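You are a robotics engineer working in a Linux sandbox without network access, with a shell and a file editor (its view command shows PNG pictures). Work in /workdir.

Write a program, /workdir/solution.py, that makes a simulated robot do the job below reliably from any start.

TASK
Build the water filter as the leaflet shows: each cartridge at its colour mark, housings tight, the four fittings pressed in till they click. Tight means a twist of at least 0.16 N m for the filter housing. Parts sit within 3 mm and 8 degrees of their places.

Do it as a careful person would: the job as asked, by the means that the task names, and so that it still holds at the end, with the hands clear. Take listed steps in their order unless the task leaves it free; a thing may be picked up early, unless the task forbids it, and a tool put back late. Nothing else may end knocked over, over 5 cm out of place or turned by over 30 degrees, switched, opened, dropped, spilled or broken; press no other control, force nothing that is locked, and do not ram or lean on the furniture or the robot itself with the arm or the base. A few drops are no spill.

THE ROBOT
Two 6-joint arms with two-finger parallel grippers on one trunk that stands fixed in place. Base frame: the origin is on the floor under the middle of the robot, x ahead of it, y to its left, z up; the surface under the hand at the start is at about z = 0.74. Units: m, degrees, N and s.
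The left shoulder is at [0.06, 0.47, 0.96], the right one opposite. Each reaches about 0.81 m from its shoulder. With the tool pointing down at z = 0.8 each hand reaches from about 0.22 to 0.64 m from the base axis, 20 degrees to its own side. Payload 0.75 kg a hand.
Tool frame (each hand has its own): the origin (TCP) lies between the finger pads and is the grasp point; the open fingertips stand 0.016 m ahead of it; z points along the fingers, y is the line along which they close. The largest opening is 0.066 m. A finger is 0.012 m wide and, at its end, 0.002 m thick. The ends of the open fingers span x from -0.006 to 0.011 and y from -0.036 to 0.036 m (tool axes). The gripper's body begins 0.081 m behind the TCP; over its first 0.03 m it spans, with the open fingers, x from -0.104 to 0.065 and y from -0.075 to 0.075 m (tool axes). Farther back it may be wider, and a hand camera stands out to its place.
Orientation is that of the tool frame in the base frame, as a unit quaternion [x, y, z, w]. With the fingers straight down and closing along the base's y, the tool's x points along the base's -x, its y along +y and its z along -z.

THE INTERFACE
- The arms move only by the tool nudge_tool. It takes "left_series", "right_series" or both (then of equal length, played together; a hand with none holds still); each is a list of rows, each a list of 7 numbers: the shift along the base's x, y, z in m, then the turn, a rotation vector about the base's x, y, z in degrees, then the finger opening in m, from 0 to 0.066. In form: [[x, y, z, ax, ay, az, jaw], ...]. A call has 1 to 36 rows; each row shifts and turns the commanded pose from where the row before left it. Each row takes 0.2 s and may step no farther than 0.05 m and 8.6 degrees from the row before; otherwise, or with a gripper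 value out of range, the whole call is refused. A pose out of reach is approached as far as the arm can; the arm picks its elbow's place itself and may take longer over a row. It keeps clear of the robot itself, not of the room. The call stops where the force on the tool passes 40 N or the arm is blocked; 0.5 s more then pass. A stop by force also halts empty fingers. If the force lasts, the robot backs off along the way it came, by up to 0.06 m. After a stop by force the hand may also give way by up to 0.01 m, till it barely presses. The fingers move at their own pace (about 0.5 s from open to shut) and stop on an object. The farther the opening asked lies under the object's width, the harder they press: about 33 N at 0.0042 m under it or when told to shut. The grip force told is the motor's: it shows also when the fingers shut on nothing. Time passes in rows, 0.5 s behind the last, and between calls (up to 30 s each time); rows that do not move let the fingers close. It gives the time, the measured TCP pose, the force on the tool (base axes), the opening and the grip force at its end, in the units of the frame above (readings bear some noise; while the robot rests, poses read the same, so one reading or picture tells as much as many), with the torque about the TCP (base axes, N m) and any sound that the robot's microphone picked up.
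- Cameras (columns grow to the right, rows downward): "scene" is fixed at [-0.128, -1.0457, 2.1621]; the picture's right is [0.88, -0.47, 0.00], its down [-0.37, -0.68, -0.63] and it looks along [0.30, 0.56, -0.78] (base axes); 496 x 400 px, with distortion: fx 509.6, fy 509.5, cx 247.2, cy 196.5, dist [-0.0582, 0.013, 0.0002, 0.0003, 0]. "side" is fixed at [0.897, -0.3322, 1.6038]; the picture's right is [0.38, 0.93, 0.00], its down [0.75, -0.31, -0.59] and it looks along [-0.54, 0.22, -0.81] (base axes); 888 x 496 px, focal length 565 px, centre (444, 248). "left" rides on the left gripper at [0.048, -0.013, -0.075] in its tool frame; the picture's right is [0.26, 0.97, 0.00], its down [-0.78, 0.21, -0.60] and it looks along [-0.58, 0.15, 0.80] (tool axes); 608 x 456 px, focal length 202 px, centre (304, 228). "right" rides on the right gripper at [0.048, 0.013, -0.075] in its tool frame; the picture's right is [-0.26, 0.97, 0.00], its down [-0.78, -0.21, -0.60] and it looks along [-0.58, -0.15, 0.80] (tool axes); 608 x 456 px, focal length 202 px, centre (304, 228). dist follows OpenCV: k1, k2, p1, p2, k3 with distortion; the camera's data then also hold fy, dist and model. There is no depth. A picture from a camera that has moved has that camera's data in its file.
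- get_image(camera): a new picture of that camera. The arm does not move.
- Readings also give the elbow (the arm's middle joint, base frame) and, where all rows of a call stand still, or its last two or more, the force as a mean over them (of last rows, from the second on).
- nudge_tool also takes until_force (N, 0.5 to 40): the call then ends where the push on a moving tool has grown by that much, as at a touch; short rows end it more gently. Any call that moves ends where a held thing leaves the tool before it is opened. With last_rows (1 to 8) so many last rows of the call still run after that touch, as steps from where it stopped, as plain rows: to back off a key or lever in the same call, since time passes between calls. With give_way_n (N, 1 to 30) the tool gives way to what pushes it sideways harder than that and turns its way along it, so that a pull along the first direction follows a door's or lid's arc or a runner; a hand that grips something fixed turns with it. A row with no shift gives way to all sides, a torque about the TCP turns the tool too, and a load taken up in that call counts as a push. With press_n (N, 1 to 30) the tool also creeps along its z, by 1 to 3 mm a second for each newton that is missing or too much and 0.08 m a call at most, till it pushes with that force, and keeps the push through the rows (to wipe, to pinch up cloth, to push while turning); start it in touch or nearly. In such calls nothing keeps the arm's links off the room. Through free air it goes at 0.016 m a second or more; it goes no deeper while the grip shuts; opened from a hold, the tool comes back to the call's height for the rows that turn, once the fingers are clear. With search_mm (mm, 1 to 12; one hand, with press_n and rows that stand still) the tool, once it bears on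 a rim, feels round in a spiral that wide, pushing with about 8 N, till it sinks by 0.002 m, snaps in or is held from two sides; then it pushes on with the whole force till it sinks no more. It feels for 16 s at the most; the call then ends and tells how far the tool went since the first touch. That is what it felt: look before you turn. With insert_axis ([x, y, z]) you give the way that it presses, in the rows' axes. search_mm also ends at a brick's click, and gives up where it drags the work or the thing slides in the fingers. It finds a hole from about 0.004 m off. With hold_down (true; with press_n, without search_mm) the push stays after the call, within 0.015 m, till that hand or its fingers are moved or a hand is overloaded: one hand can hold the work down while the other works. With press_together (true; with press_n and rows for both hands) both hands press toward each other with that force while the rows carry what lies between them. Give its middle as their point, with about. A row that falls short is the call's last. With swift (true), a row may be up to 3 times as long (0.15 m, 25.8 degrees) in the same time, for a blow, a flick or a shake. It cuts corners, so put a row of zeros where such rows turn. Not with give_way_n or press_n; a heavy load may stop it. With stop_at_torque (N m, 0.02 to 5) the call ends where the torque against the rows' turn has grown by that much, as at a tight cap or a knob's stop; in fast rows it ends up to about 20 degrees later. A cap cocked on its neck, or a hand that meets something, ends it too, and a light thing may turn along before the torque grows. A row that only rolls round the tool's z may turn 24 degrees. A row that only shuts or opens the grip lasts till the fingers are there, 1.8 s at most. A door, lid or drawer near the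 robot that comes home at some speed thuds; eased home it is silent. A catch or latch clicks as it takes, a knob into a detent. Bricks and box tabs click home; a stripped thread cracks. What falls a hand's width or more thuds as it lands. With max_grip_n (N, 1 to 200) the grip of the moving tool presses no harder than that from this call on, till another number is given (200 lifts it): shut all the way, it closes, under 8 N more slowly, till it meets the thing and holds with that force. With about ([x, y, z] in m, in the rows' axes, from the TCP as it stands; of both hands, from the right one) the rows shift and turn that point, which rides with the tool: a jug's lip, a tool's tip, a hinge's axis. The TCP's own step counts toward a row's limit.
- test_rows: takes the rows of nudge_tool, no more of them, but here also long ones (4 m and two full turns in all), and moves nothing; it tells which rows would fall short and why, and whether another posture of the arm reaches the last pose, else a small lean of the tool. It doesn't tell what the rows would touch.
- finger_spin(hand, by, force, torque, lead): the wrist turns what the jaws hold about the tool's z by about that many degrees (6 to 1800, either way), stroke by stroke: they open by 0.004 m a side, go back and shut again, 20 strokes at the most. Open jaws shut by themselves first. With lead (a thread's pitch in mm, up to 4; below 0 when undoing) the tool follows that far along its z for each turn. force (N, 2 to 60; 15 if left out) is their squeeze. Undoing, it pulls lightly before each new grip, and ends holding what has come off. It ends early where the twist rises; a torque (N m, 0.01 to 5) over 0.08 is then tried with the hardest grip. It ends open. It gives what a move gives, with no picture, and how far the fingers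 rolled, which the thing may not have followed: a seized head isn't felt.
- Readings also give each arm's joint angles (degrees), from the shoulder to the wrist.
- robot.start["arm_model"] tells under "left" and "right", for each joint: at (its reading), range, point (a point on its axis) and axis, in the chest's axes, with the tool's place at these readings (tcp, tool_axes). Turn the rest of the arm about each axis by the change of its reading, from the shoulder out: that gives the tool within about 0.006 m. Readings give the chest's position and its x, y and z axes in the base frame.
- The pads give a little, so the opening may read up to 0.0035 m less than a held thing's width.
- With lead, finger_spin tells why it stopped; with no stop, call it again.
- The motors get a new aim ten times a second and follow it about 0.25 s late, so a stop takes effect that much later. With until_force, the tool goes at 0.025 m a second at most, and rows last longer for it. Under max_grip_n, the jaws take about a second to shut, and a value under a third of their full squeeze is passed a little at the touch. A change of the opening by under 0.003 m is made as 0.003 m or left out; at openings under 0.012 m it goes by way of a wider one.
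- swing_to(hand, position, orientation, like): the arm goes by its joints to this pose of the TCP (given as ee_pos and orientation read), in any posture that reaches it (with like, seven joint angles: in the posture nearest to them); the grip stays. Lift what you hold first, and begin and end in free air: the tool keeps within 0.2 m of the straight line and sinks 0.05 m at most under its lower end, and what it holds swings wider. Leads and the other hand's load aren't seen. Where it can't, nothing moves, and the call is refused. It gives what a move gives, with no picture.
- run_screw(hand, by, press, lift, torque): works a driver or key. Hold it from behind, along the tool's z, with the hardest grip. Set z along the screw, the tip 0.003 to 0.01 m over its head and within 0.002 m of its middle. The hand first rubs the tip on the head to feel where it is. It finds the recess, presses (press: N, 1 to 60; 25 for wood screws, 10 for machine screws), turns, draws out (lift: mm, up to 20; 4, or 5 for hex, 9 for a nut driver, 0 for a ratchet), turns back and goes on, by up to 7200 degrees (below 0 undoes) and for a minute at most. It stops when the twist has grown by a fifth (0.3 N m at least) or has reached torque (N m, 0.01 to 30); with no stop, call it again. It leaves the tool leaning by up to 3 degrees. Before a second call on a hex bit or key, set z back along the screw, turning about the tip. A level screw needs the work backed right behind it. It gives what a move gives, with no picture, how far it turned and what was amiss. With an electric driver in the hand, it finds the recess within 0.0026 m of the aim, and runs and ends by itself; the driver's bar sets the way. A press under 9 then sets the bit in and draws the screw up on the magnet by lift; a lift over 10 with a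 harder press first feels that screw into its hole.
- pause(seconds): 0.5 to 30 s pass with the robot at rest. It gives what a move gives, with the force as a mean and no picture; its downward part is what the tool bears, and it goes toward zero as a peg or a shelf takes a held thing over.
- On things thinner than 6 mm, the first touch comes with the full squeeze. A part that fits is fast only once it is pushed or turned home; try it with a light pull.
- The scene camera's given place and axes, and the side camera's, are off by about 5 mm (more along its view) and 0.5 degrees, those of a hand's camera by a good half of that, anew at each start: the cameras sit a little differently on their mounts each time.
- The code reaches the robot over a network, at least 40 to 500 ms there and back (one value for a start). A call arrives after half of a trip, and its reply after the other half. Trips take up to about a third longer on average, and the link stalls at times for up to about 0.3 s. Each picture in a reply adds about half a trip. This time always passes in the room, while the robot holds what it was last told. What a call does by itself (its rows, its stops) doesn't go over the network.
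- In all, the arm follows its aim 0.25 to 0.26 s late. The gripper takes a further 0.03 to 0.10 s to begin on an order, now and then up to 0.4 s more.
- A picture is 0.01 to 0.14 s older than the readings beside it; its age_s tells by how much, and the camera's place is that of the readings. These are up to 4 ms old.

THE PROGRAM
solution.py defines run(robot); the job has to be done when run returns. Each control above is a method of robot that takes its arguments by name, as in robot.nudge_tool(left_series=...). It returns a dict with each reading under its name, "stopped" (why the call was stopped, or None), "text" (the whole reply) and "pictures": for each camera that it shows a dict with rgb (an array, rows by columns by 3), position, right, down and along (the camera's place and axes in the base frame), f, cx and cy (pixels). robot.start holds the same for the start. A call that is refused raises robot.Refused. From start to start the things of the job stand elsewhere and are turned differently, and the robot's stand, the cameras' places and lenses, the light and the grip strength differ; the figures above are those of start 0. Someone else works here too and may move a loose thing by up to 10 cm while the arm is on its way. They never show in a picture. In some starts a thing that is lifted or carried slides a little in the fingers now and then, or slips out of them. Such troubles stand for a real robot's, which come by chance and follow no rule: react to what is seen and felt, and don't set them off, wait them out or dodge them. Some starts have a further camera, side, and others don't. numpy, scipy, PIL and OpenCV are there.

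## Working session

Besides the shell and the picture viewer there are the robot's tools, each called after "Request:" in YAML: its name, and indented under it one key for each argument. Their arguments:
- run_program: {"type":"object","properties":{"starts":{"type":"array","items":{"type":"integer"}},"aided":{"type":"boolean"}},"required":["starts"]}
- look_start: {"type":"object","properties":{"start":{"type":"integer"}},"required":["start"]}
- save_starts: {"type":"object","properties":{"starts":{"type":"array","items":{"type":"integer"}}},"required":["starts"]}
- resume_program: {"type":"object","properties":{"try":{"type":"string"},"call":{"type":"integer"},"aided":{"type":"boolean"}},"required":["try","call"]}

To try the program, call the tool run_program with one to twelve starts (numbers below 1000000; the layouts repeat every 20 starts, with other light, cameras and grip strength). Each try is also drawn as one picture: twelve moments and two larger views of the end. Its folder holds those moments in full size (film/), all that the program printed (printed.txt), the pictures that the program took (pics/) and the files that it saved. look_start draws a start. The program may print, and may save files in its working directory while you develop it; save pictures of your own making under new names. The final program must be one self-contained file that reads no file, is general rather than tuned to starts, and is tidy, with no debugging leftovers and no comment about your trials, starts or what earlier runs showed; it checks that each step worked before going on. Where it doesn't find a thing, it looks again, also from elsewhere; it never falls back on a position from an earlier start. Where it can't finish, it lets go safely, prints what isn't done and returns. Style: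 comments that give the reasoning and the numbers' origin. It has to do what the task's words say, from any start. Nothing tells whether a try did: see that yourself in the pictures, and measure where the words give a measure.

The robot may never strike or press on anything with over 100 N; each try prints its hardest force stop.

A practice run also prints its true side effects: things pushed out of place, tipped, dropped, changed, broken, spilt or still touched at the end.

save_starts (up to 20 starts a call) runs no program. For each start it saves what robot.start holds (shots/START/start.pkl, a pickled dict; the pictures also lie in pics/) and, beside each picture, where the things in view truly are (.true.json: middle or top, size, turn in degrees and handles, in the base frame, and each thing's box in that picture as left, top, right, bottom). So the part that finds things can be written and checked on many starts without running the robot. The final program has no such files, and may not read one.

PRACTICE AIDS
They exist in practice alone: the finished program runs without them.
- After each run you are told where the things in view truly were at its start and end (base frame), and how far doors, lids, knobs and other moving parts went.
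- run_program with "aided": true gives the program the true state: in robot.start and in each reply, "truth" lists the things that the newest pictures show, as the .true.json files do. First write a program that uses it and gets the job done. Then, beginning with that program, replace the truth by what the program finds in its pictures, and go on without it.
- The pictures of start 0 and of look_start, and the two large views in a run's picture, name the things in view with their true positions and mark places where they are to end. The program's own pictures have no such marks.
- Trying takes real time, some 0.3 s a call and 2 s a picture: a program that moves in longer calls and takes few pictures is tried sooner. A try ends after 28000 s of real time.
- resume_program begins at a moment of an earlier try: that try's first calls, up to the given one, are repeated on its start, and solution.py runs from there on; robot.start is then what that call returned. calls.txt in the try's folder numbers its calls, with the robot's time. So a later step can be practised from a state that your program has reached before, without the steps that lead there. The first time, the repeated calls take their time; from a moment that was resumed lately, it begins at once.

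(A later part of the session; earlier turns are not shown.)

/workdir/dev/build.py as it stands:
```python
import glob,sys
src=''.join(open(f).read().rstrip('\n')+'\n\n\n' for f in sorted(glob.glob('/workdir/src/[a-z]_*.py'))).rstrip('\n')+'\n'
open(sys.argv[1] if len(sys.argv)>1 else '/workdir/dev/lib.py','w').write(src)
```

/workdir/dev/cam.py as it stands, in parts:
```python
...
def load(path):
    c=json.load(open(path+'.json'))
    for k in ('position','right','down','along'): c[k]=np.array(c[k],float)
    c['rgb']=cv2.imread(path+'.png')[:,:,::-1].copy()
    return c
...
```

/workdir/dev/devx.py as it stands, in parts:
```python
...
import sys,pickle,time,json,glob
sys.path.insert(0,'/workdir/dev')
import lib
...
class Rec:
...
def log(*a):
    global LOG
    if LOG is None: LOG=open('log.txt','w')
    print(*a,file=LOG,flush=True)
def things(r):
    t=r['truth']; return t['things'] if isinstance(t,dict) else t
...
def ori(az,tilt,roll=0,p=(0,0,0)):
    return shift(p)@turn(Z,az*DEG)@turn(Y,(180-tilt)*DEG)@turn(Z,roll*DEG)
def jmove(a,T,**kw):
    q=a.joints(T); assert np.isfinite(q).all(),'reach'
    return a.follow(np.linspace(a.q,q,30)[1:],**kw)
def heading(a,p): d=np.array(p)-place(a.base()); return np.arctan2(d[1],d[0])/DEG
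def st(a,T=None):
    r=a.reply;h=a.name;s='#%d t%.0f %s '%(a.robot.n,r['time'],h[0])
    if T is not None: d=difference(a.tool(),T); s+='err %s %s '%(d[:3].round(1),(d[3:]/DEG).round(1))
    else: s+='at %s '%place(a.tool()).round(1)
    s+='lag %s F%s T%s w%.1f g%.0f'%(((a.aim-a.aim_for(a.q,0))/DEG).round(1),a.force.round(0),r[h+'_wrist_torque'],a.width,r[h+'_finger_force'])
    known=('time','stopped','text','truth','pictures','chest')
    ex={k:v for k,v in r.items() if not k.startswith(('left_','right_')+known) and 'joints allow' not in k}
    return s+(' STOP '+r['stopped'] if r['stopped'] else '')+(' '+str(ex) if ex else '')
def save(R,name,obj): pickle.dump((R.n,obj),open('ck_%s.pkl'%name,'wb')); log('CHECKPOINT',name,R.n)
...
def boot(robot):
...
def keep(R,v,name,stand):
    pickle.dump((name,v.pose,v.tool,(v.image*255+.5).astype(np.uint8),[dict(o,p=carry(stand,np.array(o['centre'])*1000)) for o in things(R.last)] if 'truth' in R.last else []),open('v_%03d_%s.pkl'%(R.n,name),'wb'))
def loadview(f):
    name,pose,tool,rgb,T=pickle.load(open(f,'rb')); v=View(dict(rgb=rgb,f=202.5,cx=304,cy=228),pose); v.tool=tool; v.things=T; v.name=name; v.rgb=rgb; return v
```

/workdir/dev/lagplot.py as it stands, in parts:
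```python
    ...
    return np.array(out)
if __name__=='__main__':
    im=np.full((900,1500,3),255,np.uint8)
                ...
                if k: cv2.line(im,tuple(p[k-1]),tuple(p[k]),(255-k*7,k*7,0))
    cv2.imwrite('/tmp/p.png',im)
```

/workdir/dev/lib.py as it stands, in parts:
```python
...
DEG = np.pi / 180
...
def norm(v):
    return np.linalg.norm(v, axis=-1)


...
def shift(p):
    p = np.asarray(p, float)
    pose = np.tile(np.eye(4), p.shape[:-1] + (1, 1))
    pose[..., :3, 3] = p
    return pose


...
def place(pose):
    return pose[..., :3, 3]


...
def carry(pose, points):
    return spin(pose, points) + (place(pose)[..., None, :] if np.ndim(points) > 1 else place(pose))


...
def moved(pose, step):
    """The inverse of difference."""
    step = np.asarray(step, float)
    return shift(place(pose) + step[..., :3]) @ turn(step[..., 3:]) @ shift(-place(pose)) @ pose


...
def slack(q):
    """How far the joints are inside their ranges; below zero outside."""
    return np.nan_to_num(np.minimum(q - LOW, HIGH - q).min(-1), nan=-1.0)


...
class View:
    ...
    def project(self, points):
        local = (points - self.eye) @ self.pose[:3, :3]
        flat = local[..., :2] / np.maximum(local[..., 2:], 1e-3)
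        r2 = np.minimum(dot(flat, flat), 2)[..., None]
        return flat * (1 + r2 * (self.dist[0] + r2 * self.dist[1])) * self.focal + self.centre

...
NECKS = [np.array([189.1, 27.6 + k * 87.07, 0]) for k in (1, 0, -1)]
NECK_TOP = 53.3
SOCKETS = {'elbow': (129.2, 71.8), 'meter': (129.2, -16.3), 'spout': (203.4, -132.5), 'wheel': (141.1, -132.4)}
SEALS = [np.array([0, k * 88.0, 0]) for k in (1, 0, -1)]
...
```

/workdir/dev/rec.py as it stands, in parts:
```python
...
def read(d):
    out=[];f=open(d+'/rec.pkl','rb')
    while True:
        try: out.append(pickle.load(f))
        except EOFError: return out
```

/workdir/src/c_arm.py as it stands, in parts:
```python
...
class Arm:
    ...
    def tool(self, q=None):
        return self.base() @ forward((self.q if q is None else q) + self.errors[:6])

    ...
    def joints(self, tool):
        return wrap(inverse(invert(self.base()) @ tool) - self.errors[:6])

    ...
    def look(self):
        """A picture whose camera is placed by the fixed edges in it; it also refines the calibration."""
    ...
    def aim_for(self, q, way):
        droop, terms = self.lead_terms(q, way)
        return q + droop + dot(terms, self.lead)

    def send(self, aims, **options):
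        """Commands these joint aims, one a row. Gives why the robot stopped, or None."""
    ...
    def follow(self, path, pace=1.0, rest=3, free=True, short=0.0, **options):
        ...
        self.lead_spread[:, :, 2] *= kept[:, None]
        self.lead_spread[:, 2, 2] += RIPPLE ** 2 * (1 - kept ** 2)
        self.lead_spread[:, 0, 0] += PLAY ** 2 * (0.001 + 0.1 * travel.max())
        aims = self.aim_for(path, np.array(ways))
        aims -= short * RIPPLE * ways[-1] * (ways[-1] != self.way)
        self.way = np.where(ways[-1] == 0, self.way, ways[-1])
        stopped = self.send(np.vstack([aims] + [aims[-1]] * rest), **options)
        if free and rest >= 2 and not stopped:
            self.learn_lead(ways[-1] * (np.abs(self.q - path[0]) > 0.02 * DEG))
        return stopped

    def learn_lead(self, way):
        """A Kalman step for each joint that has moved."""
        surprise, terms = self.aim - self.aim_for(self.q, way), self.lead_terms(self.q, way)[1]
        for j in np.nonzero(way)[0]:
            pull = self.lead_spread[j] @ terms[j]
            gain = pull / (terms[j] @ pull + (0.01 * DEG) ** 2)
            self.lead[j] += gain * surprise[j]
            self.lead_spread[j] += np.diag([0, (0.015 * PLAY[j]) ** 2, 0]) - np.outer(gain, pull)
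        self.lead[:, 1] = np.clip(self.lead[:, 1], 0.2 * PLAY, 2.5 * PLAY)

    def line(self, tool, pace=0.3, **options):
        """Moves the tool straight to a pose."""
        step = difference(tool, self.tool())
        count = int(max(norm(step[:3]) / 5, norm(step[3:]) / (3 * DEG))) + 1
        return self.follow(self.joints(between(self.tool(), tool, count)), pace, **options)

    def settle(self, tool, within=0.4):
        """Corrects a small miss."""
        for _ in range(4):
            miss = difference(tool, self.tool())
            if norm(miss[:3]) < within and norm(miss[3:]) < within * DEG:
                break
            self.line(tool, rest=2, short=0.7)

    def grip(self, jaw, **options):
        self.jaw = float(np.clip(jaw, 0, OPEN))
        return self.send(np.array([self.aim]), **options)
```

Request:
run_program:
  starts: [0,2,16]
  aided: true

```text
start 0: the program ran to its end; ended at 346 s after 164 calls; force stops 0; side effects: none; picture: runs/009_start0/film.png
truly, at the start (base frame, m): housing seal middle [0.321, -0.002, 0.765], turned -90.0 degrees; white sediment cartridge middle [0.425, 0.189, 0.793], turned 14.0 degrees; blue end plug middle [0.3, 0.262, 0.763], turned -130.0 degrees; housing seal middle [0.321, -0.09, 0.765], turned -90.0 degrees; black carbon cartridge middle [0.409, 0.321, 0.793], turned 151.0 degrees; blue end plug middle [0.364, 0.055, 0.763], turned -105.0 degrees; housing seal middle [0.321, -0.178, 0.765], turned -90.0 degrees; orange scale cartridge middle [0.431, 0.128, 0.793], turned -18.0 degrees; blue end plug middle [0.387, 0.249, 0.763], turned 130.0 degrees; filter housing middle [0.504, 0.13, 0.779], turned -89.0 degrees; filter housing middle [0.539, 0.252, 0.779],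 turned -1.0 degrees; filter housing middle [0.469, -0.311, 0.779], turned 57.0 degrees; chrome spout middle [0.511, -0.43, 0.822], turned -90.0 degrees; black handwheel middle [0.386, -0.117, 0.761], turned -110.0 degrees; inlet elbow middle [0.326, -0.454, 0.759], turned 94.0 degrees; flow meter middle [0.367, -0.317, 0.769], turned 68.0 degrees
truly, at the end (base frame, m): housing seal middle [0.321, -0.002, 0.765], turned -90.0 degrees; white sediment cartridge middle [0.425, 0.189, 0.793], turned 14.0 degrees; blue end plug middle [0.3, 0.262, 0.763], turned -130.0 degrees; housing seal middle [0.321, -0.09, 0.765], turned -90.0 degrees; black carbon cartridge middle [0.409, 0.321, 0.793], turned 151.0 degrees; blue end plug middle [0.364, 0.055, 0.763], turned -105.0 degrees; housing seal middle [0.321, -0.178, 0.765], turned -90.0 degrees; orange scale cartridge middle [0.431, 0.128, 0.793], turned -18.0 degrees; blue end plug middle [0.387, 0.249, 0.763], turned 130.0 degrees; filter housing middle [0.504, 0.13, 0.779], turned -89.0 degrees; filter housing middle [0.539, 0.252, 0.779], turned -1.0 degrees; filter housing middle [0.469, -0.311, 0.779], turned 57.0 degrees; chrome spout middle [0.511, -0.43, 0.822], turned -90.0 degrees; black handwheel middle [0.386, -0.117, 0.761], turned -110.0 degrees; inlet elbow middle [0.326, -0.454, 0.759], turned 94.0 degrees; flow meter middle [0.367, -0.317, 0.769], turned 68.0 degrees

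start 2: the program ran to its end; ended at 356 s after 212 calls; force stops 0; side effects: none; picture: runs/009_start2/film.png
truly, at the start (base frame, m): housing seal middle [0.321, 0.148, 0.765], turned -90.0 degrees; white sediment cartridge middle [0.44, 0.374, 0.793], turned -171.0 degrees; blue end plug middle [0.363, 0.207, 0.763], turned 105.0 degrees; housing seal middle [0.321, 0.06, 0.765], turned -90.0 degrees; black carbon cartridge middle [0.41, 0.538, 0.758], turned 0.0 degrees; blue end plug middle [0.636, 0.415, 0.752], turned -7.0 degrees; housing seal middle [0.321, -0.028, 0.765], turned -90.0 degrees; orange scale cartridge middle [0.408, 0.275, 0.793], turned -90.0 degrees; blue end plug middle [0.308, 0.346, 0.762], turned 22.0 degrees; filter housing middle [0.511, 0.285, 0.8], turned -90.0 degrees; filter housing middle [0.511, 0.385, 0.8], turned -90.0 degrees; filter housing middle [0.535, -0.162, 0.779], turned 48.0 degrees; chrome spout middle [0.511, -0.28, 0.822], turned -90.0 degrees; black handwheel middle [0.425, -0.249, 0.761], turned -24.0 degrees; inlet elbow middle [0.38, -0.034, 0.759], turned -171.0 degrees; flow meter middle [0.363, -0.088, 0.769], turned -8.0 degrees
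truly, at the end (base frame, m): housing seal middle [0.321, 0.148, 0.765], turned -90.0 degrees; white sediment cartridge middle [0.44, 0.374, 0.793], turned -171.0 degrees; blue end plug middle [0.363, 0.207, 0.763], turned 105.0 degrees; housing seal middle [0.321, 0.06, 0.765], turned -90.0 degrees; black carbon cartridge middle [0.41, 0.538, 0.758], turned 0.0 degrees; blue end plug middle [0.636, 0.415, 0.752], turned -7.0 degrees; housing seal middle [0.321, -0.028, 0.765], turned -90.0 degrees; orange scale cartridge middle [0.408, 0.275, 0.793], turned -90.0 degrees; blue end plug middle [0.308, 0.346, 0.762], turned 22.0 degrees; filter housing middle [0.511, 0.285, 0.8], turned -90.0 degrees; filter housing middle [0.511, 0.385, 0.8], turned -90.0 degrees; filter housing middle [0.535, -0.162, 0.779], turned 48.0 degrees; chrome spout middle [0.511, -0.28, 0.822], turned -90.0 degrees; black handwheel middle [0.425, -0.249, 0.761], turned -24.0 degrees; inlet elbow middle [0.38, -0.034, 0.759], turned -171.0 degrees; flow meter middle [0.363, -0.088, 0.769], turned -8.0 degrees

start 16: the program ran to its end; ended at 401 s after 188 calls; force stops 0; side effects: none; picture: runs/009_start16/film.png
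truly, at the start (base frame, m): housing seal middle [0.371, 0.148, 0.765], turned -90.0 degrees; white sediment cartridge middle [0.476, 0.332, 0.793], turned -179.0 degrees; blue end plug middle [0.43, 0.188, 0.763], turned -31.0 degrees; housing seal middle [0.371, 0.06, 0.765], turned -90.0 degrees; black carbon cartridge middle [0.402, 0.467, 0.793], turned -108.0 degrees; blue end plug middle [0.636, 0.297, 0.751], turned -167.0 degrees; housing seal middle [0.371, -0.028, 0.765], turned -90.0 degrees; orange scale cartridge middle [0.39, 0.286, 0.793], turned 170.0 degrees; blue end plug middle [0.385, 0.368, 0.763], turned -146.0 degrees; filter housing middle [0.561, 0.285, 0.8], turned -90.0 degrees; filter housing middle [0.537, 0.392, 0.779], turned -37.0 degrees; filter housing middle [0.526, -0.224, 0.779], turned -13.0 degrees; chrome spout middle [0.561, -0.28, 0.822], turned -90.0 degrees; black handwheel middle [0.444, 0.048, 0.761], turned -33.0 degrees; inlet elbow middle [0.376, -0.228, 0.759], turned 11.0 degrees; flow meter middle [0.683, -0.211, 0.758], turned -171.0 degrees
truly, at the end (base frame, m): housing seal middle [0.371, 0.148, 0.765], turned -90.0 degrees; white sediment cartridge middle [0.476, 0.332, 0.793], turned -179.0 degrees; blue end plug middle [0.43, 0.188, 0.763], turned -31.0 degrees; housing seal middle [0.371, 0.06, 0.765], turned -90.0 degrees; black carbon cartridge middle [0.402, 0.467, 0.793], turned -108.0 degrees; blue end plug middle [0.636, 0.297, 0.751], turned -167.0 degrees; housing seal middle [0.371, -0.028, 0.765], turned -90.0 degrees; orange scale cartridge middle [0.39, 0.286, 0.793], turned 170.0 degrees; blue end plug middle [0.385, 0.368, 0.763], turned -146.0 degrees; filter housing middle [0.561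, 0.285, 0.8], turned -90.0 degrees; filter housing middle [0.537, 0.392, 0.779], turned -37.0 degrees; filter housing middle [0.526, -0.224, 0.779], turned -13.0 degrees; chrome spout middle [0.561, -0.28, 0.822], turned -90.0 degrees; black handwheel middle [0.444, 0.048, 0.761], turned -33.0 degrees; inlet elbow middle [0.376, -0.228, 0.759], turned 11.0 degrees; flow meter middle [0.683, -0.211, 0.758], turned -171.0 degrees
```

```bash
cd /workdir; for s in 0 16; do sed -n '/CHECK/,+19p' runs/009_start$s/log.txt | sed 's/ F\[.*//' ; done; grep -h '^#.*err' runs/009_start2/log.txt | head -8 | cut -c1-60; cat > dev/crops.py <<'E'
import sys;sys.path.insert(0,'/workdir/dev')
from devx import *
def crop(v,p,mm,px=300):
    uv=v.project(p);r=mm/2/max(((p-v.eye)@v.pose[:3,2]),1)*202.5
    M=np.array([[-2*r/px,0,uv[0]+r],[0,-2*r/px,uv[1]+r]])
    return cv2.warpAffine(v.rgb[:,:,::-1],M,(px,px),flags=cv2.INTER_CUBIC|cv2.WARP_INVERSE_MAP)
def sheet(ims,cols,out='/tmp/p.png'):
    ims=list(ims)+[0*ims[0]]*(-len(ims)%cols); cv2.imwrite(out,np.vstack([np.hstack(ims[i:i+cols]) for i in range(0,len(ims),cols)]))
def target(v):
    k=v.name.rstrip('0123456789')
    if k=='spindle': return np.array([*SOCKETS['wheel'],40])
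    if k=='neck': return NECKS[2]+40*Z
    c=[o for o in v.things if k in o['name'] and str(round(o['tilt']/20))==v.name[len(k):]]
    return min(c,key=lambda o:norm(v.project(o['p'])-[304,190]))['p']
if __name__=='__main__':
    ims=[]
    for f in sys.argv[4:]:
        v=loadview(f);im=crop(v,target(v),float(sys.argv[1]),int(sys.argv[3]));cv2.putText(im,f.split('_start')[1][:-4],(3,12),0,.4,(0,255,255));ims.append(im)
    sheet(ims,int(sys.argv[2]))
E
ls runs/009_start*/v_* | sed 's/.*start//' | tr '\n' ' '; python3 dev/crops.py 55 6 250 runs/009_start*/v_*plug*
```

```text
CHECKPOINT cal 22
#23 t58 r err [-0.7  0.4 -1.8] [-0.3  0.1 -0.2] lag [ 0.1  0.4 -0.5  0.4 -0.1 -0.7]
#24 t61 r err [ 1.2 -0.1  0.5] [ 0.2 -0.3  0.1] lag [ 0.2  0.4 -0.6 -0.2  0.3 -0.2]
  again #25 t62 r err [1.8 0.8 2.4] [ 0.3  0.2 -0.3] lag [ 0.3 -0.  -0.3 -0.4 -0.2  0.4]
  again #26 t64 r err [ 1.7 -0.2  1.4] [ 0.   0.2 -0.4] lag [ 0.3 -0.4  0.8 -0.4 -0.5  0.3]
#27 t66 r err [-0.3 -2.6 -8.3] [-0.4  0.7 -0.5] lag [ 0.3 -0.9  0.5  0.1 -0.2 -0.1]
  again #28 t68 r err [-0.2  0.  -1.2] [-0.1  0.2  0.3] lag [ 0.3 -0.8 -0.5 -0.5  0.1  0.5]
  again #29 t70 r err [ 0.2  0.1 -0.8] [ 0.  -0.   0.3] lag [ 0.4 -0.8  0.5 -0.5  0.   0.7]
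#30 t72 r err [ 0.2 -1.5 -0.9] [-0.2  0.1  0.1] lag [ 0.4 -0.7 -0.6 -0.4  0.1  0.7]
  again #31 t74 r err [0.6 0.1 0.3] [0.3 0.  0. ] lag [ 0.4  0.  -0.6 -0.9  0.1  1.1]
  again #32 t76 r err [0.1 0.8 0.9] [-0.  -0.3  0.3] lag [ 0.3  0.  -0.6 -0.3  0.1  0.5]
#33 t78 r err [0.1 0.5 0.4] [ 0.  -0.2 -0.1] lag [-0.2  0.  -0.6  0.5  0.2 -0.6]
  again #34 t79 r err [ 0.4 -0.3 -0.1] [ 0.3  0.3 -0.3] lag [-0.1 -0.   0.1 -0.2  0.1 -0.1]
  again #35 t81 r err [ 0.3 -1.  -0.4] [-0.1 -0.1 -0.3] lag [ 0.2 -0.7  0.4  0.5  0.  -0.6]
#36 t83 r err [ 0.3 -0.5 -0. ] [ 0.1  0.  -0.3] lag [ 0.2 -0.7  0.4  0.2  0.1 -0.4]
  again #37 t85 r err [-0.1  0.1 -0.1] [-0.1  0.  -0.1] lag [ 0.2  0.4 -0.4  0.3 -0.1 -0.6]
  again #38 t86 r err [-0.6  0.7  0. ] [0.1 0.  0.2] lag [-0.2 -0.4  0.4 -0.2  0.   0. ]
#39 t88 r err [-0.3  0.6  0.5] [0.  0.  0.1] lag [-0.2  0.4 -0.4 -0.2 -0.1  0.2]
  again #40 t90 r err [ 0.2 -0.1 -0.7] [ 0.1  0.1 -0.3] lag [-0.2  0.4  0.4 -0.1  0.1 -0.1]
  again #41 t92 r err [-0.3 -0.8 -1.2] [-0.2  0.2  0. ] lag [ 0.2 -0.4 -0.4 -0.1 -0.2  0.1]
CHECKPOINT cal 22
#23 t60 r err [-5.6  6.3  0.6] [ 1.   0.7 -0.4] lag [ 0.1  0.6 -0.7 -0.  -0.1  0.2]
#24 t63 r err [-2.8  1.6  1.3] [-0.3 -0.   0.2] lag [-0.5  0.6 -0.6  0.1 -0.1 -0.5]
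  again #25 t65 r err [-4.2  0.2 -4.2] [-0.7  0.   0.5] lag [-0.6  0.6  0.3  0.5 -0.1 -0.4]
  again #26 t66 r err [-3.   1.7 -0.3] [-0.4 -0.   0.3] lag [-0.6  0.6 -0.5  0.4 -0.1  0.2]
#27 t69 r err [-3.3  0.4 -7.2] [-0.7  0.4  0.3] lag [ 0.  -0.8  0.4 -0.1 -0.1  0.3]
  again #28 t71 r err [-1.7  2.9  0. ] [0.1 0.1 0.2] lag [-0.4 -0.9 -0.1  0.1 -0.3 -0. ]
  again #29 t72 r err [-1.5  1.8  2.2] [ 0.  -0.2  0.3] lag [-0.3 -0.8  0.5 -0.  -0.3 -0.3]
#30 t74 r err [ 0.4 -0.7  2.1] [-0.   0.1 -0.1] lag [ 0.2  0.7 -0.3 -0.2 -0.3  0.3]
  again #31 t76 r err [-1.4 -0.7 -0.7] [-0.4  0.  -0.3] lag [ 0.1  0.8  0.2  0.4 -0.1 -0.2]
  again #32 t78 r err [-1.8  0.6 -0. ] [-0.1  0.1  0.1] lag [-0.3  0.8 -0.5  0.1 -0.2 -0.3]
#33 t80 r err [-1.5  1.6  2.1] [ 0.1 -0.1  0.3] lag [-0.4  0.9 -0.4  0.  -0.  -0.1]
  again #34 t82 r err [-1.2  1.2  0.6] [-0.1 -0.   0.3] lag [-0.4  0.7  0.5 -0.1 -0.2  0.4]
  again #35 t83 r err [-1.2  0.5 -1. ] [-0.2  0.   0.2] lag [-0.5 -0.7  0.5 -0.  -0.3  0.5]
#36 t85 r err [-0.9 -0.2 -1.7] [-0.2  0.   0.2] lag [-0.4 -0.7  0.3 -0.  -0.2  0.7]
  again #37 t87 r err [-1.2  0.2  0.9] [ 0.2  0.2 -0. ] lag [-0.4 -0.6 -0.5 -0.3 -0.   0.4]
  again #38 t89 r err [-0.1  0.4  1.6] [ 0.3 -0.1 -0. ] lag [-0.3  0.8 -0.6 -0.2  0.2  0.4]
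#39 t91 r err [0.2 0.6 2.2] [ 0.1 -0.2 -0. ] lag [-0.4  0.8 -0.4  0.  -0.1 -0.4]
  again #40 t93 r err [-0.3  0.3  0.4] [-0. -0.  0.] lag [-0.3  0.8  0.4  0.1 -0.1 -0.4]
  again #41 t94 r err [-0.8  0.3 -0.3] [0.  0.1 0.2] lag [-0.3  0.   0.4 -0.2 -0.1  0.3]
#5 t11 l err [-2.6  0.5  2.5] [0.2 0.3 0.2] lag [-0.2  0.7 -
#7 t13 l err [ 2.8 -0.8 -1.2] [0.3 0.2 0.6] lag [-0.2  0.4  
#9 t18 l err [-0.  -0.5  2.1] [-0.6 -1.  -0. ] lag [ 0.2 -0.
#11 t22 l err [ 1.7 -0.9 -2. ] [ 0.2 -0.3  0.1] lag [ 0.3  0
#14 t30 r err [-2.7  1.3 -1.2] [-0.1 -0.1 -0. ] lag [ 0.1  0
#16 t32 r err [ 5.4 -1.  -0.5] [-0.5  0.3 -0.2] lag [ 0.4  0
#18 t37 r err [ 1.8  0.3 -0.4] [ 0.5 -0.7 -0.5] lag [-0.2 -0
#20 t41 r err [-0.7  0.5 -0.7] [-0.1  0.1 -0. ] lag [-0.3  0
0/v_045_seal0.pkl 0/v_049_seal0.pkl 0/v_053_seal0.pkl 0/v_057_cartridge0.pkl 0/v_061_cartridge0.pkl 0/v_065_cartridge0.pkl 0/v_069_plug0.pkl 0/v_073_plug0.pkl 0/v_077_plug0.pkl 0/v_081_housing5.pkl 0/v_085_housing5.pkl 0/v_089_housing5.pkl 0/v_094_spout0.pkl 0/v_098_spout0.pkl 0/v_102_spout0.pkl 0/v_106_handwheel0.pkl 0/v_110_handwheel0.pkl 0/v_114_handwheel0.pkl 0/v_118_elbow4.pkl 0/v_122_elbow4.pkl 0/v_126_elbow4.pkl 0/v_130_meter0.pkl 0/v_134_meter0.pkl 0/v_138_meter0.pkl 0/v_142_spindle0.pkl 0/v_146_spindle0.pkl 0/v_150_spindle0.pkl 0/v_154_neck0.pkl 0/v_158_neck0.pkl 0/v_162_neck0.pkl 16/v_045_seal0.pkl 16/v_049_seal0.pkl 16/v_053_seal0.pkl 16/v_057_cartridge0.pkl 16/v_061_cartridge0.pkl 16/v_065_cartridge0.pkl 16/v_069_plug0.pkl 16/v_073_plug0.pkl 16/v_077_plug0.pkl 16/v_081_plug3.pkl 16/v_085_plug3.pkl 16/v_089_plug3.pkl 16/v_093_housing0.pkl 16/v_097_housing0.pkl 16/v_101_housing0.pkl 16/v_105_housing5.pkl 16/v_109_housing5.pkl 16/v_113_housing5.pkl 16/v_118_spout0.pkl 16/v_122_spout0.pkl 16/v_126_spout0.pkl 16/v_130_handwheel0.pkl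 16/v_134_handwheel0.pkl 16/v_138_handwheel0.pkl 16/v_142_elbow4.pkl 16/v_146_elbow4.pkl 16/v_150_elbow4.pkl 16/v_154_meter9.pkl 16/v_158_meter9.pkl 16/v_162_meter9.pkl 16/v_166_spindle0.pkl 16/v_170_spindle0.pkl 16/v_174_spindle0.pkl 16/v_178_neck0.pkl 16/v_182_neck0.pkl 16/v_186_neck0.pkl 2/v_045_seal0.pkl 2/v_049_seal0.pkl 2/v_053_seal0.pkl 2/v_057_cartridge0.pkl 2/v_061_cartridge0.pkl 2/v_065_cartridge0.pkl 2/v_069_plug0.pkl 2/v_073_plug0.pkl 2/v_077_plug0.pkl 2/v_081_cartridge4.pkl 2/v_085_cartridge4.pkl 2/v_089_cartridge4.pkl 2/v_093_plug9.pkl 2/v_097_plug9.pkl 2/v_101_plug9.pkl 2/v_105_plug3.pkl 2/v_109_plug3.pkl 2/v_113_plug3.pkl 2/v_117_housing0.pkl 2/v_121_housing0.pkl 2/v_125_housing0.pkl 2/v_130_housing5.pkl 2/v_134_housing5.pkl 2/v_138_housing5.pkl 2/v_142_spout0.pkl 2/v_146_spout0.pkl 2/v_150_spout0.pkl 2/v_154_handwheel0.pkl 2/v_158_handwheel0.pkl 2/v_162_handwheel0.pkl 2/v_166_elbow4.pkl 2/v_170_elbow4.pkl 2/v_174_elbow4.pkl 2/v_178_meter0.pkl 2/v_182_meter0.pkl 2/v_186_meter0.pkl 2/v_190_spindle0.pkl 2/v_194_spindle0.pkl 2/v_198_spindle0.pkl 2/v_202_neck0.pkl 2/v_206_neck0.pkl 2/v_210_neck0.pkl 
```

View /tmp/p.png

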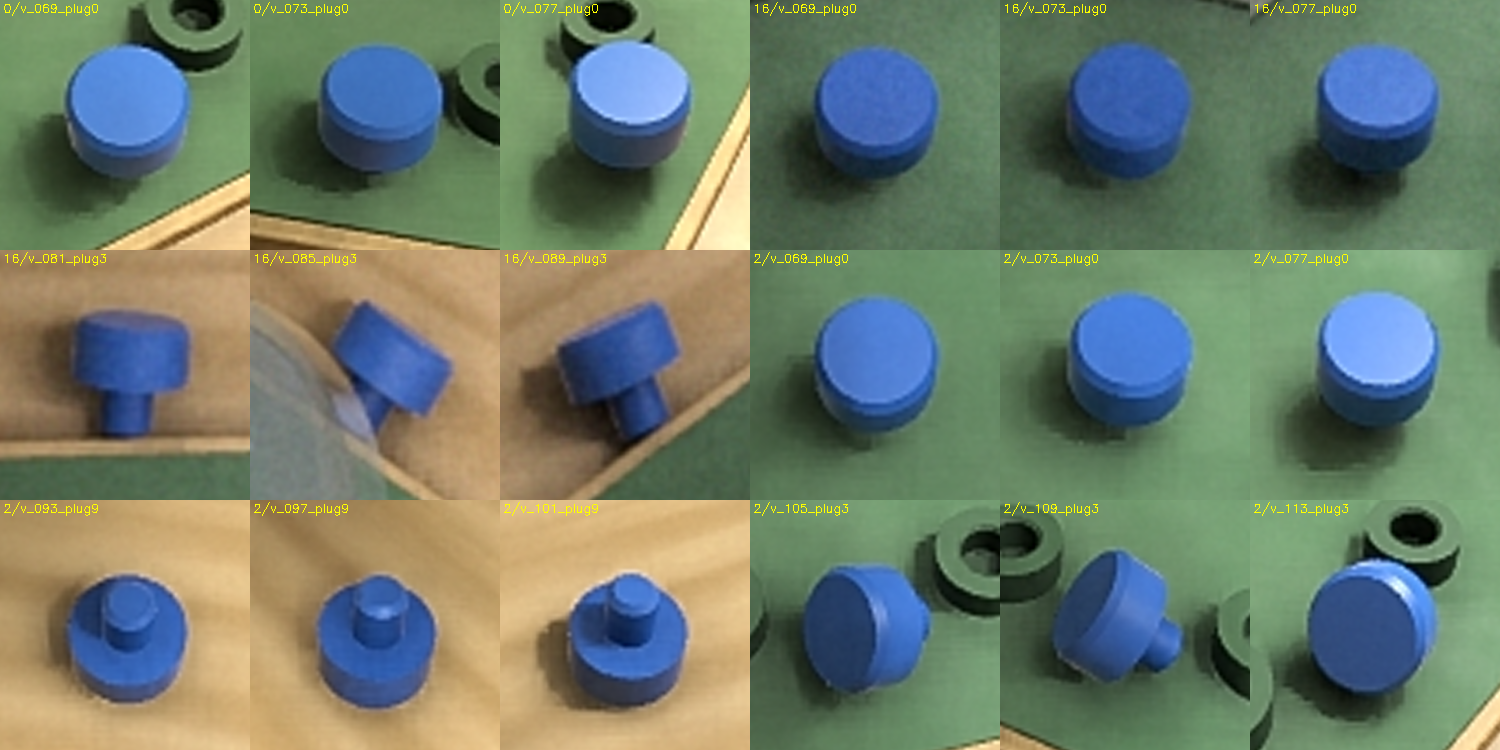

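```bash
cd /workdir; python3 dev/crops.py 65 6 250 runs/009_start*/v_*elbow* runs/009_start*/v_*meter* runs/009_start{0,2}/v_*handwheel*; cp /tmp/p.png /tmp/p1.png; python3 dev/crops.py 130 5 300 runs/009_start{0,2}/v_*housing* runs/009_start2/v_*cartridge* ; cp /tmp/p.png /tmp/p2.png; python3 dev/crops.py 80 6 250 runs/009_start{0,2}/v_*seal* runs/009_start{0,2}/v_*spindle* runs/009_start{0,16}/v_*neck*
```

```text
(no output)
```

View /tmp/p1.png

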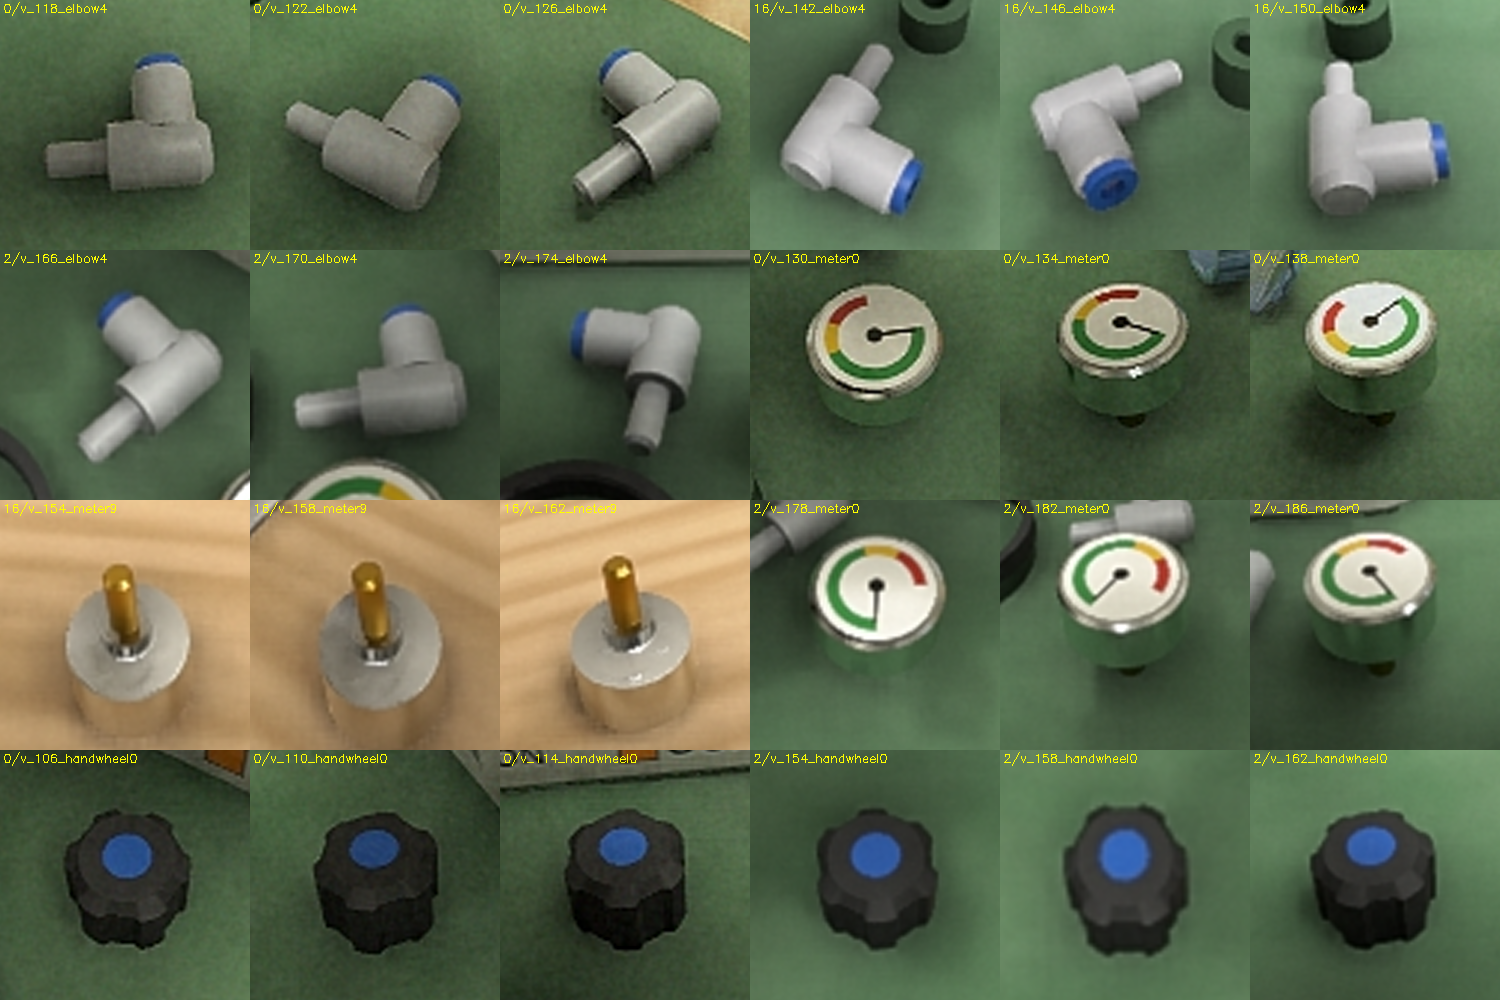

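View /tmp/p2.png

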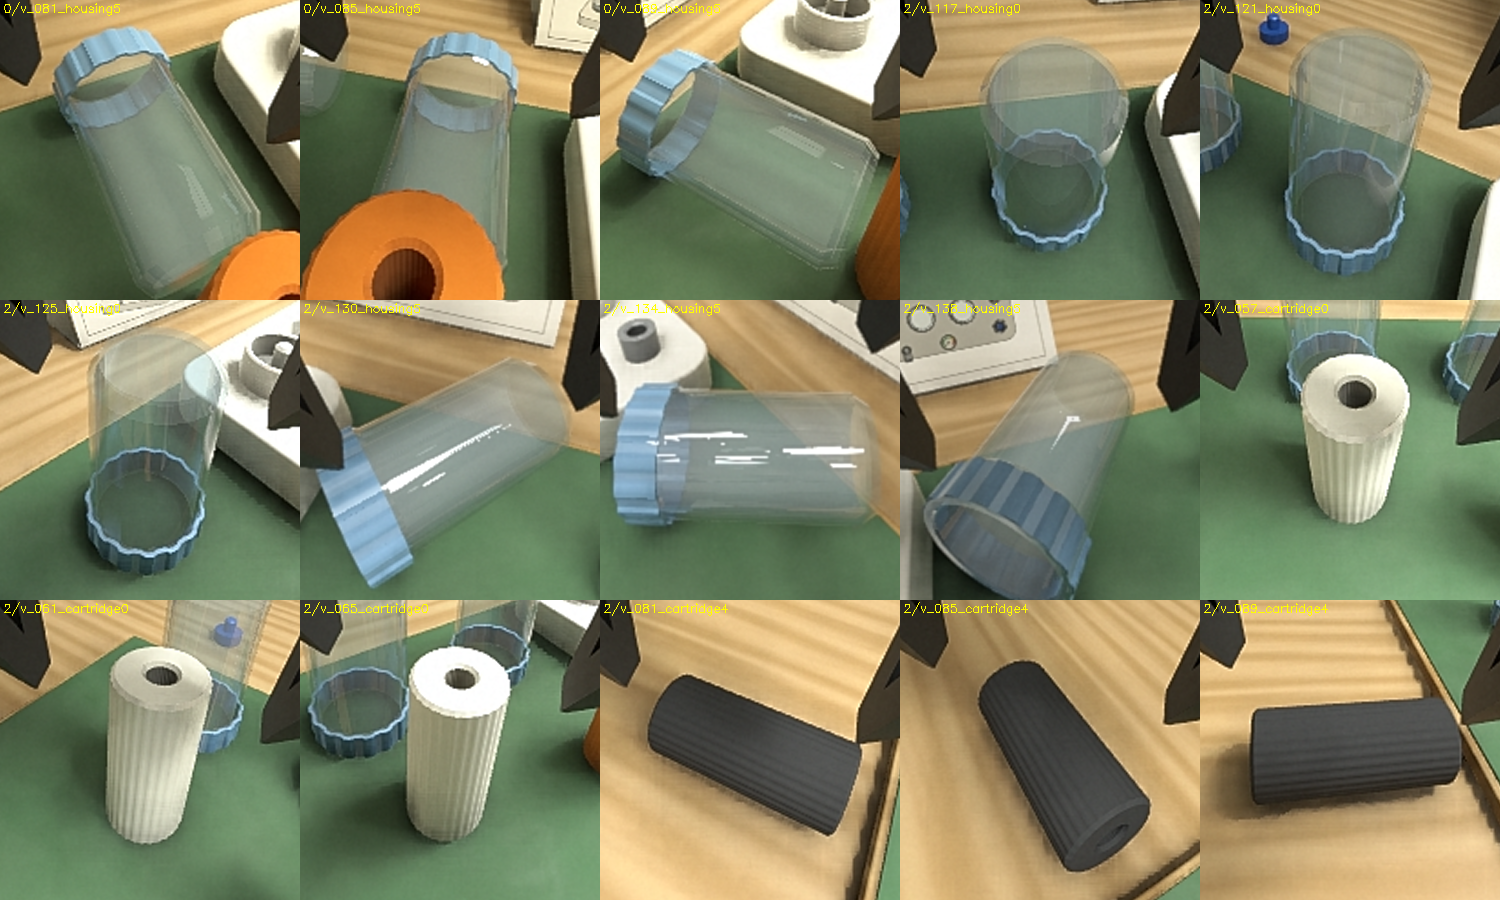

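View /tmp/p.png

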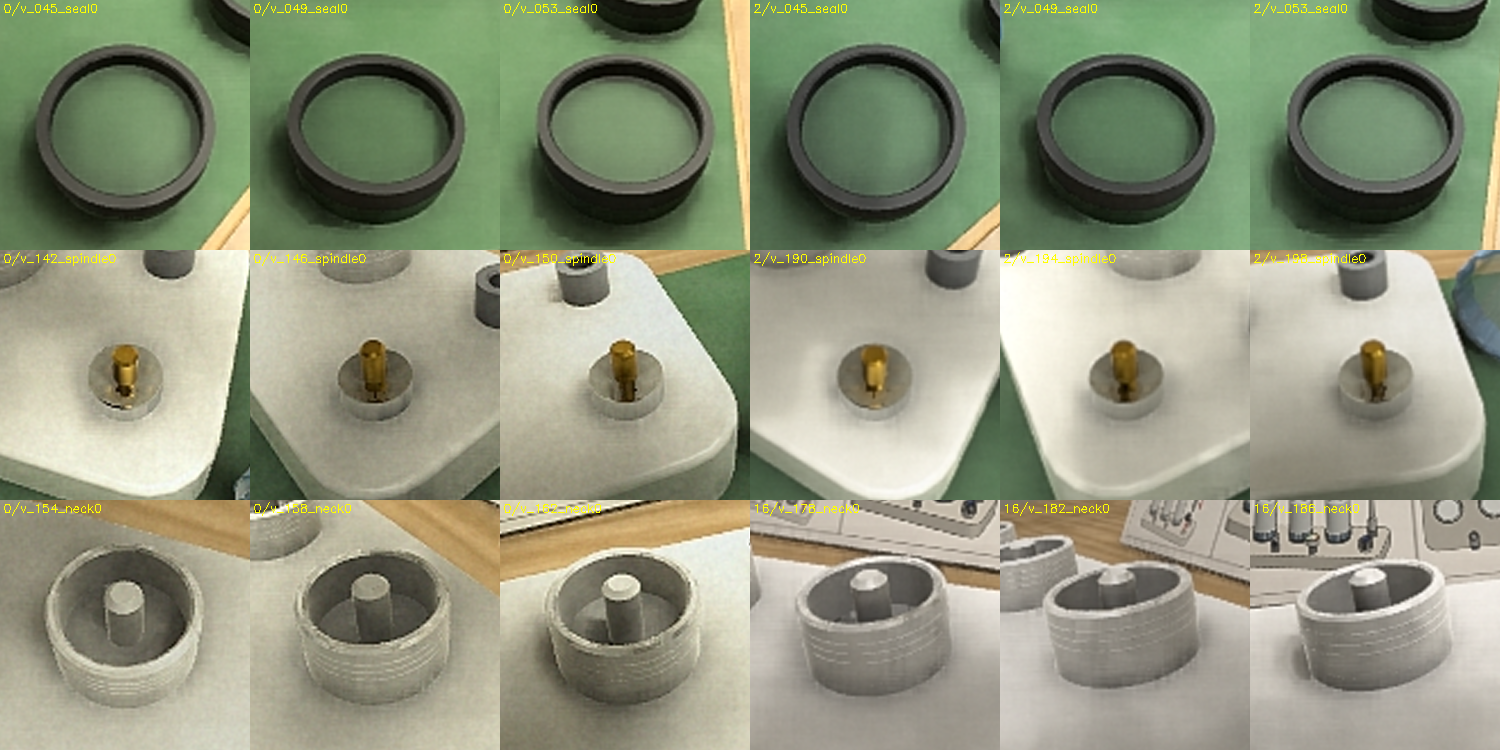

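```bash
cd /workdir; python3 - <<'E'
s=open('src/c_arm.py').read()
s=s.replace('''            self.learn_lead(ways[-1] * (np.abs(self.q - path[0]) > 0.02 * DEG))''','''            self.learn_lead(ways[-1], np.abs(self.q - path[0]) > 0.03 * DEG)''')
s=s.replace('''    def learn_lead(self, way):
        """A Kalman step for each joint that has moved."""''','''    def learn_lead(self, way, went):
        """A Kalman step for each joint that has moved, or that stuck although it should have."""''')
s=s.replace("for j in np.nonzero(way)[0]:","for j in np.nonzero((way != 0) & (went | (surprise * way > 0)))[0]:")
open('src/c_arm.py','w').write(s)
E
python3 dev/build.py; cat >> dev/devx.py <<'E'
def find(R,stand,name,near,src=None):
    c=[(carry(stand,np.array(o['centre'])*1000),o) for o in things(src or R.last) if name in o['name']]
    return min(c,key=lambda t:norm(t[0][:2]-np.array(near)[:2])) if c else (None,None)
def tell(R,stand,name,near):
    p,o=find(R,stand,name,near); return 'unseen' if p is None else '%s tilt %s yaw %s'%(p,o['tilt'],o['yaw'])
def hop(a,T,z=200):
    """up, across, down"""
    c=a.tool(); 
    if c[2,3]<z-5: a.line(shift((z-c[2,3])*Z)@c,pace=.8,rest=0)
    assert slack(a.joints(T))>-.1,(a.joints(T)/DEG)
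    jmove(a,shift(max(0,z-T[2,3])*Z)@T); a.line(T,pace=.7)
def pick(a,T,jaw=66,force=200,z=200):
    a.jaw=jaw; hop(a,shift(35*Z)@T,z); a.settle(shift(35*Z)@T,1); a.line(T); a.settle(T,.7); log('at grasp',st(a,T))
    a.grip(0,max_grip_n=force); log('shut',st(a,T))
def down(R,stand,a,T,depth,step,name,fmax=25):
    for d in np.arange(step,depth+.01,step):
        G=shift(-d*Z)@T; q=a.joints(G); way=np.sign(q-a.joints(shift(Z)@G))*(abs(q-a.joints(shift(Z)@G))>.01*DEG)
        s=a.send(np.array([a.aim_for(q,way)]*3)); a.way=way
        log(' d%.0f'%d,st(a,G),tell(R,stand,name,place(G)))
        if s or a.force[2]>fmax: break
def resume(robot,f):
    n,A=pickle.load(open('/workdir/runs/'+f,'rb')); R=Rec(robot,n)
    for a in A.values(): a.robot=R; stand=a.stand
    return R,stand,A
E
cat > solution.py <<'E'
import sys; sys.path.insert(0,'/workdir/dev')
from devx import *
def run(robot):
    R,stand,A=boot(robot); save(R,'cal',A); a=A['left']; S0=robot.start
    # seal
    for k,force,tilt in ((0,3,25),(1,10,35)):
        az=heading(a,NECKS[k]); T=ori(az,tilt,0,SEALS[k]+17*Z); pick(a,T,66,force,150); a.send(np.array([a.aim]*5)); log(st(a,T))
        a.line(shift(40*Z)@T); v=a.look(); keep(R,v,'sealheld',stand); log(st(a),tell(R,stand,'seal',place(T)))
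        G=ori(az,tilt,0,NECKS[k]+(NECK_TOP+7+6)*Z); hop(a,G,120); a.settle(G); v=a.look(); keep(R,v,'sealover',stand); log(st(a,G),tell(R,stand,'seal',place(G)))
        down(R,stand,a,G,24,3,'seal',12); a.grip(66); a.line(shift(50*Z)@G); v=a.look(); keep(R,v,'sealdone',stand); log(st(a),tell(R,stand,'seal',place(G)))
    save(R,'seal',A)
    for k,name,tilt in ((0,'white',30),(1,'black carbon',40)):
        p,o=find(R,stand,name,(0,0),S0); T=ori(heading(a,p)+(-20 if k else 0),tilt,0,p+30*Z); pick(a,T,60,200,220)
        G=ori(heading(a,NECKS[k]),tilt,0,NECKS[k]+(56.3+72+4)*Z); hop(a,G,220); a.settle(G); v=a.look(); keep(R,v,'cartover',stand); log(st(a,G),tell(R,stand,name,place(G)))
        down(R,stand,a,G,51,3,name,22); v=a.look(); keep(R,v,'cartin',stand)
        a.line(a.tool(),free=False); log('relaxed',st(a)); a.grip(60); a.line(shift(70*Z)@a.tool()); v=a.look(); keep(R,v,'cartdone',stand); log(st(a),tell(R,stand,name,place(G)))
    save(R,'cart',A)
E
```

```text
(no output)
```

Request:
run_program:
  starts: [7]
  aided: true

```text
start 7: the program ran to its end; ended at 286 s after 153 calls; force stops 2, the hardest at 41 N; side effects: none; picture: runs/010_start7/film.png
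truly, at the start (base frame, m): housing seal middle [0.321, 0.198, 0.765], turned -90.0 degrees; white sediment cartridge middle [0.408, 0.399, 0.793], turned -90.0 degrees; blue end plug middle [0.583, 0.327, 0.752], turned 172.0 degrees; housing seal middle [0.321, 0.11, 0.765], turned -90.0 degrees; black carbon cartridge middle [0.304, 0.468, 0.793], turned 36.0 degrees; blue end plug middle [0.348, 0.391, 0.763], turned -52.0 degrees; housing seal middle [0.321, 0.022, 0.765], turned -90.0 degrees; orange scale cartridge middle [0.408, 0.325, 0.793], turned -90.0 degrees; blue end plug middle [0.645, 0.385, 0.752], turned -83.0 degrees; filter housing middle [0.511, 0.335, 0.8], turned -90.0 degrees; filter housing middle [0.511, 0.435, 0.8], turned -90.0 degrees; filter housing middle [0.472, -0.124, 0.779], turned 38.0 degrees; chrome spout middle [0.511, -0.23, 0.822], turned -90.0 degrees; black handwheel middle [0.348, -0.269, 0.761], turned 15.0 degrees; inlet elbow middle [0.546, -0.193, 0.759], turned 1.0 degrees; flow meter middle [0.374, -0.215, 0.769], turned 96.0 degrees
truly, at the end (base frame, m): housing seal middle [0.318, 0.201, 0.765], turned -83.0 degrees; white sediment cartridge middle [0.568, 0.221, 0.782], turned -102.0 degrees; blue end plug middle [0.583, 0.327, 0.752], turned 172.0 degrees; housing seal middle [0.321, 0.115, 0.765], turned -93.0 degrees; black carbon cartridge middle [0.595, 0.013, 0.759], turned 171.0 degrees; blue end plug middle [0.348, 0.391, 0.763], turned -52.0 degrees; housing seal middle [0.321, 0.022, 0.765], turned -90.0 degrees; orange scale cartridge middle [0.408, 0.325, 0.793], turned -90.0 degrees; blue end plug middle [0.645, 0.385, 0.752], turned -83.0 degrees; filter housing middle [0.512, 0.335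, 0.8], turned -87.0 degrees; filter housing middle [0.511, 0.435, 0.8], turned -90.0 degrees; filter housing middle [0.472, -0.124, 0.779], turned 38.0 degrees; chrome spout middle [0.511, -0.23, 0.822], turned -90.0 degrees; black handwheel middle [0.348, -0.269, 0.761], turned 15.0 degrees; inlet elbow middle [0.546, -0.193, 0.759], turned 1.0 degrees; flow meter middle [0.374, -0.215, 0.769], turned 96.0 degrees
```

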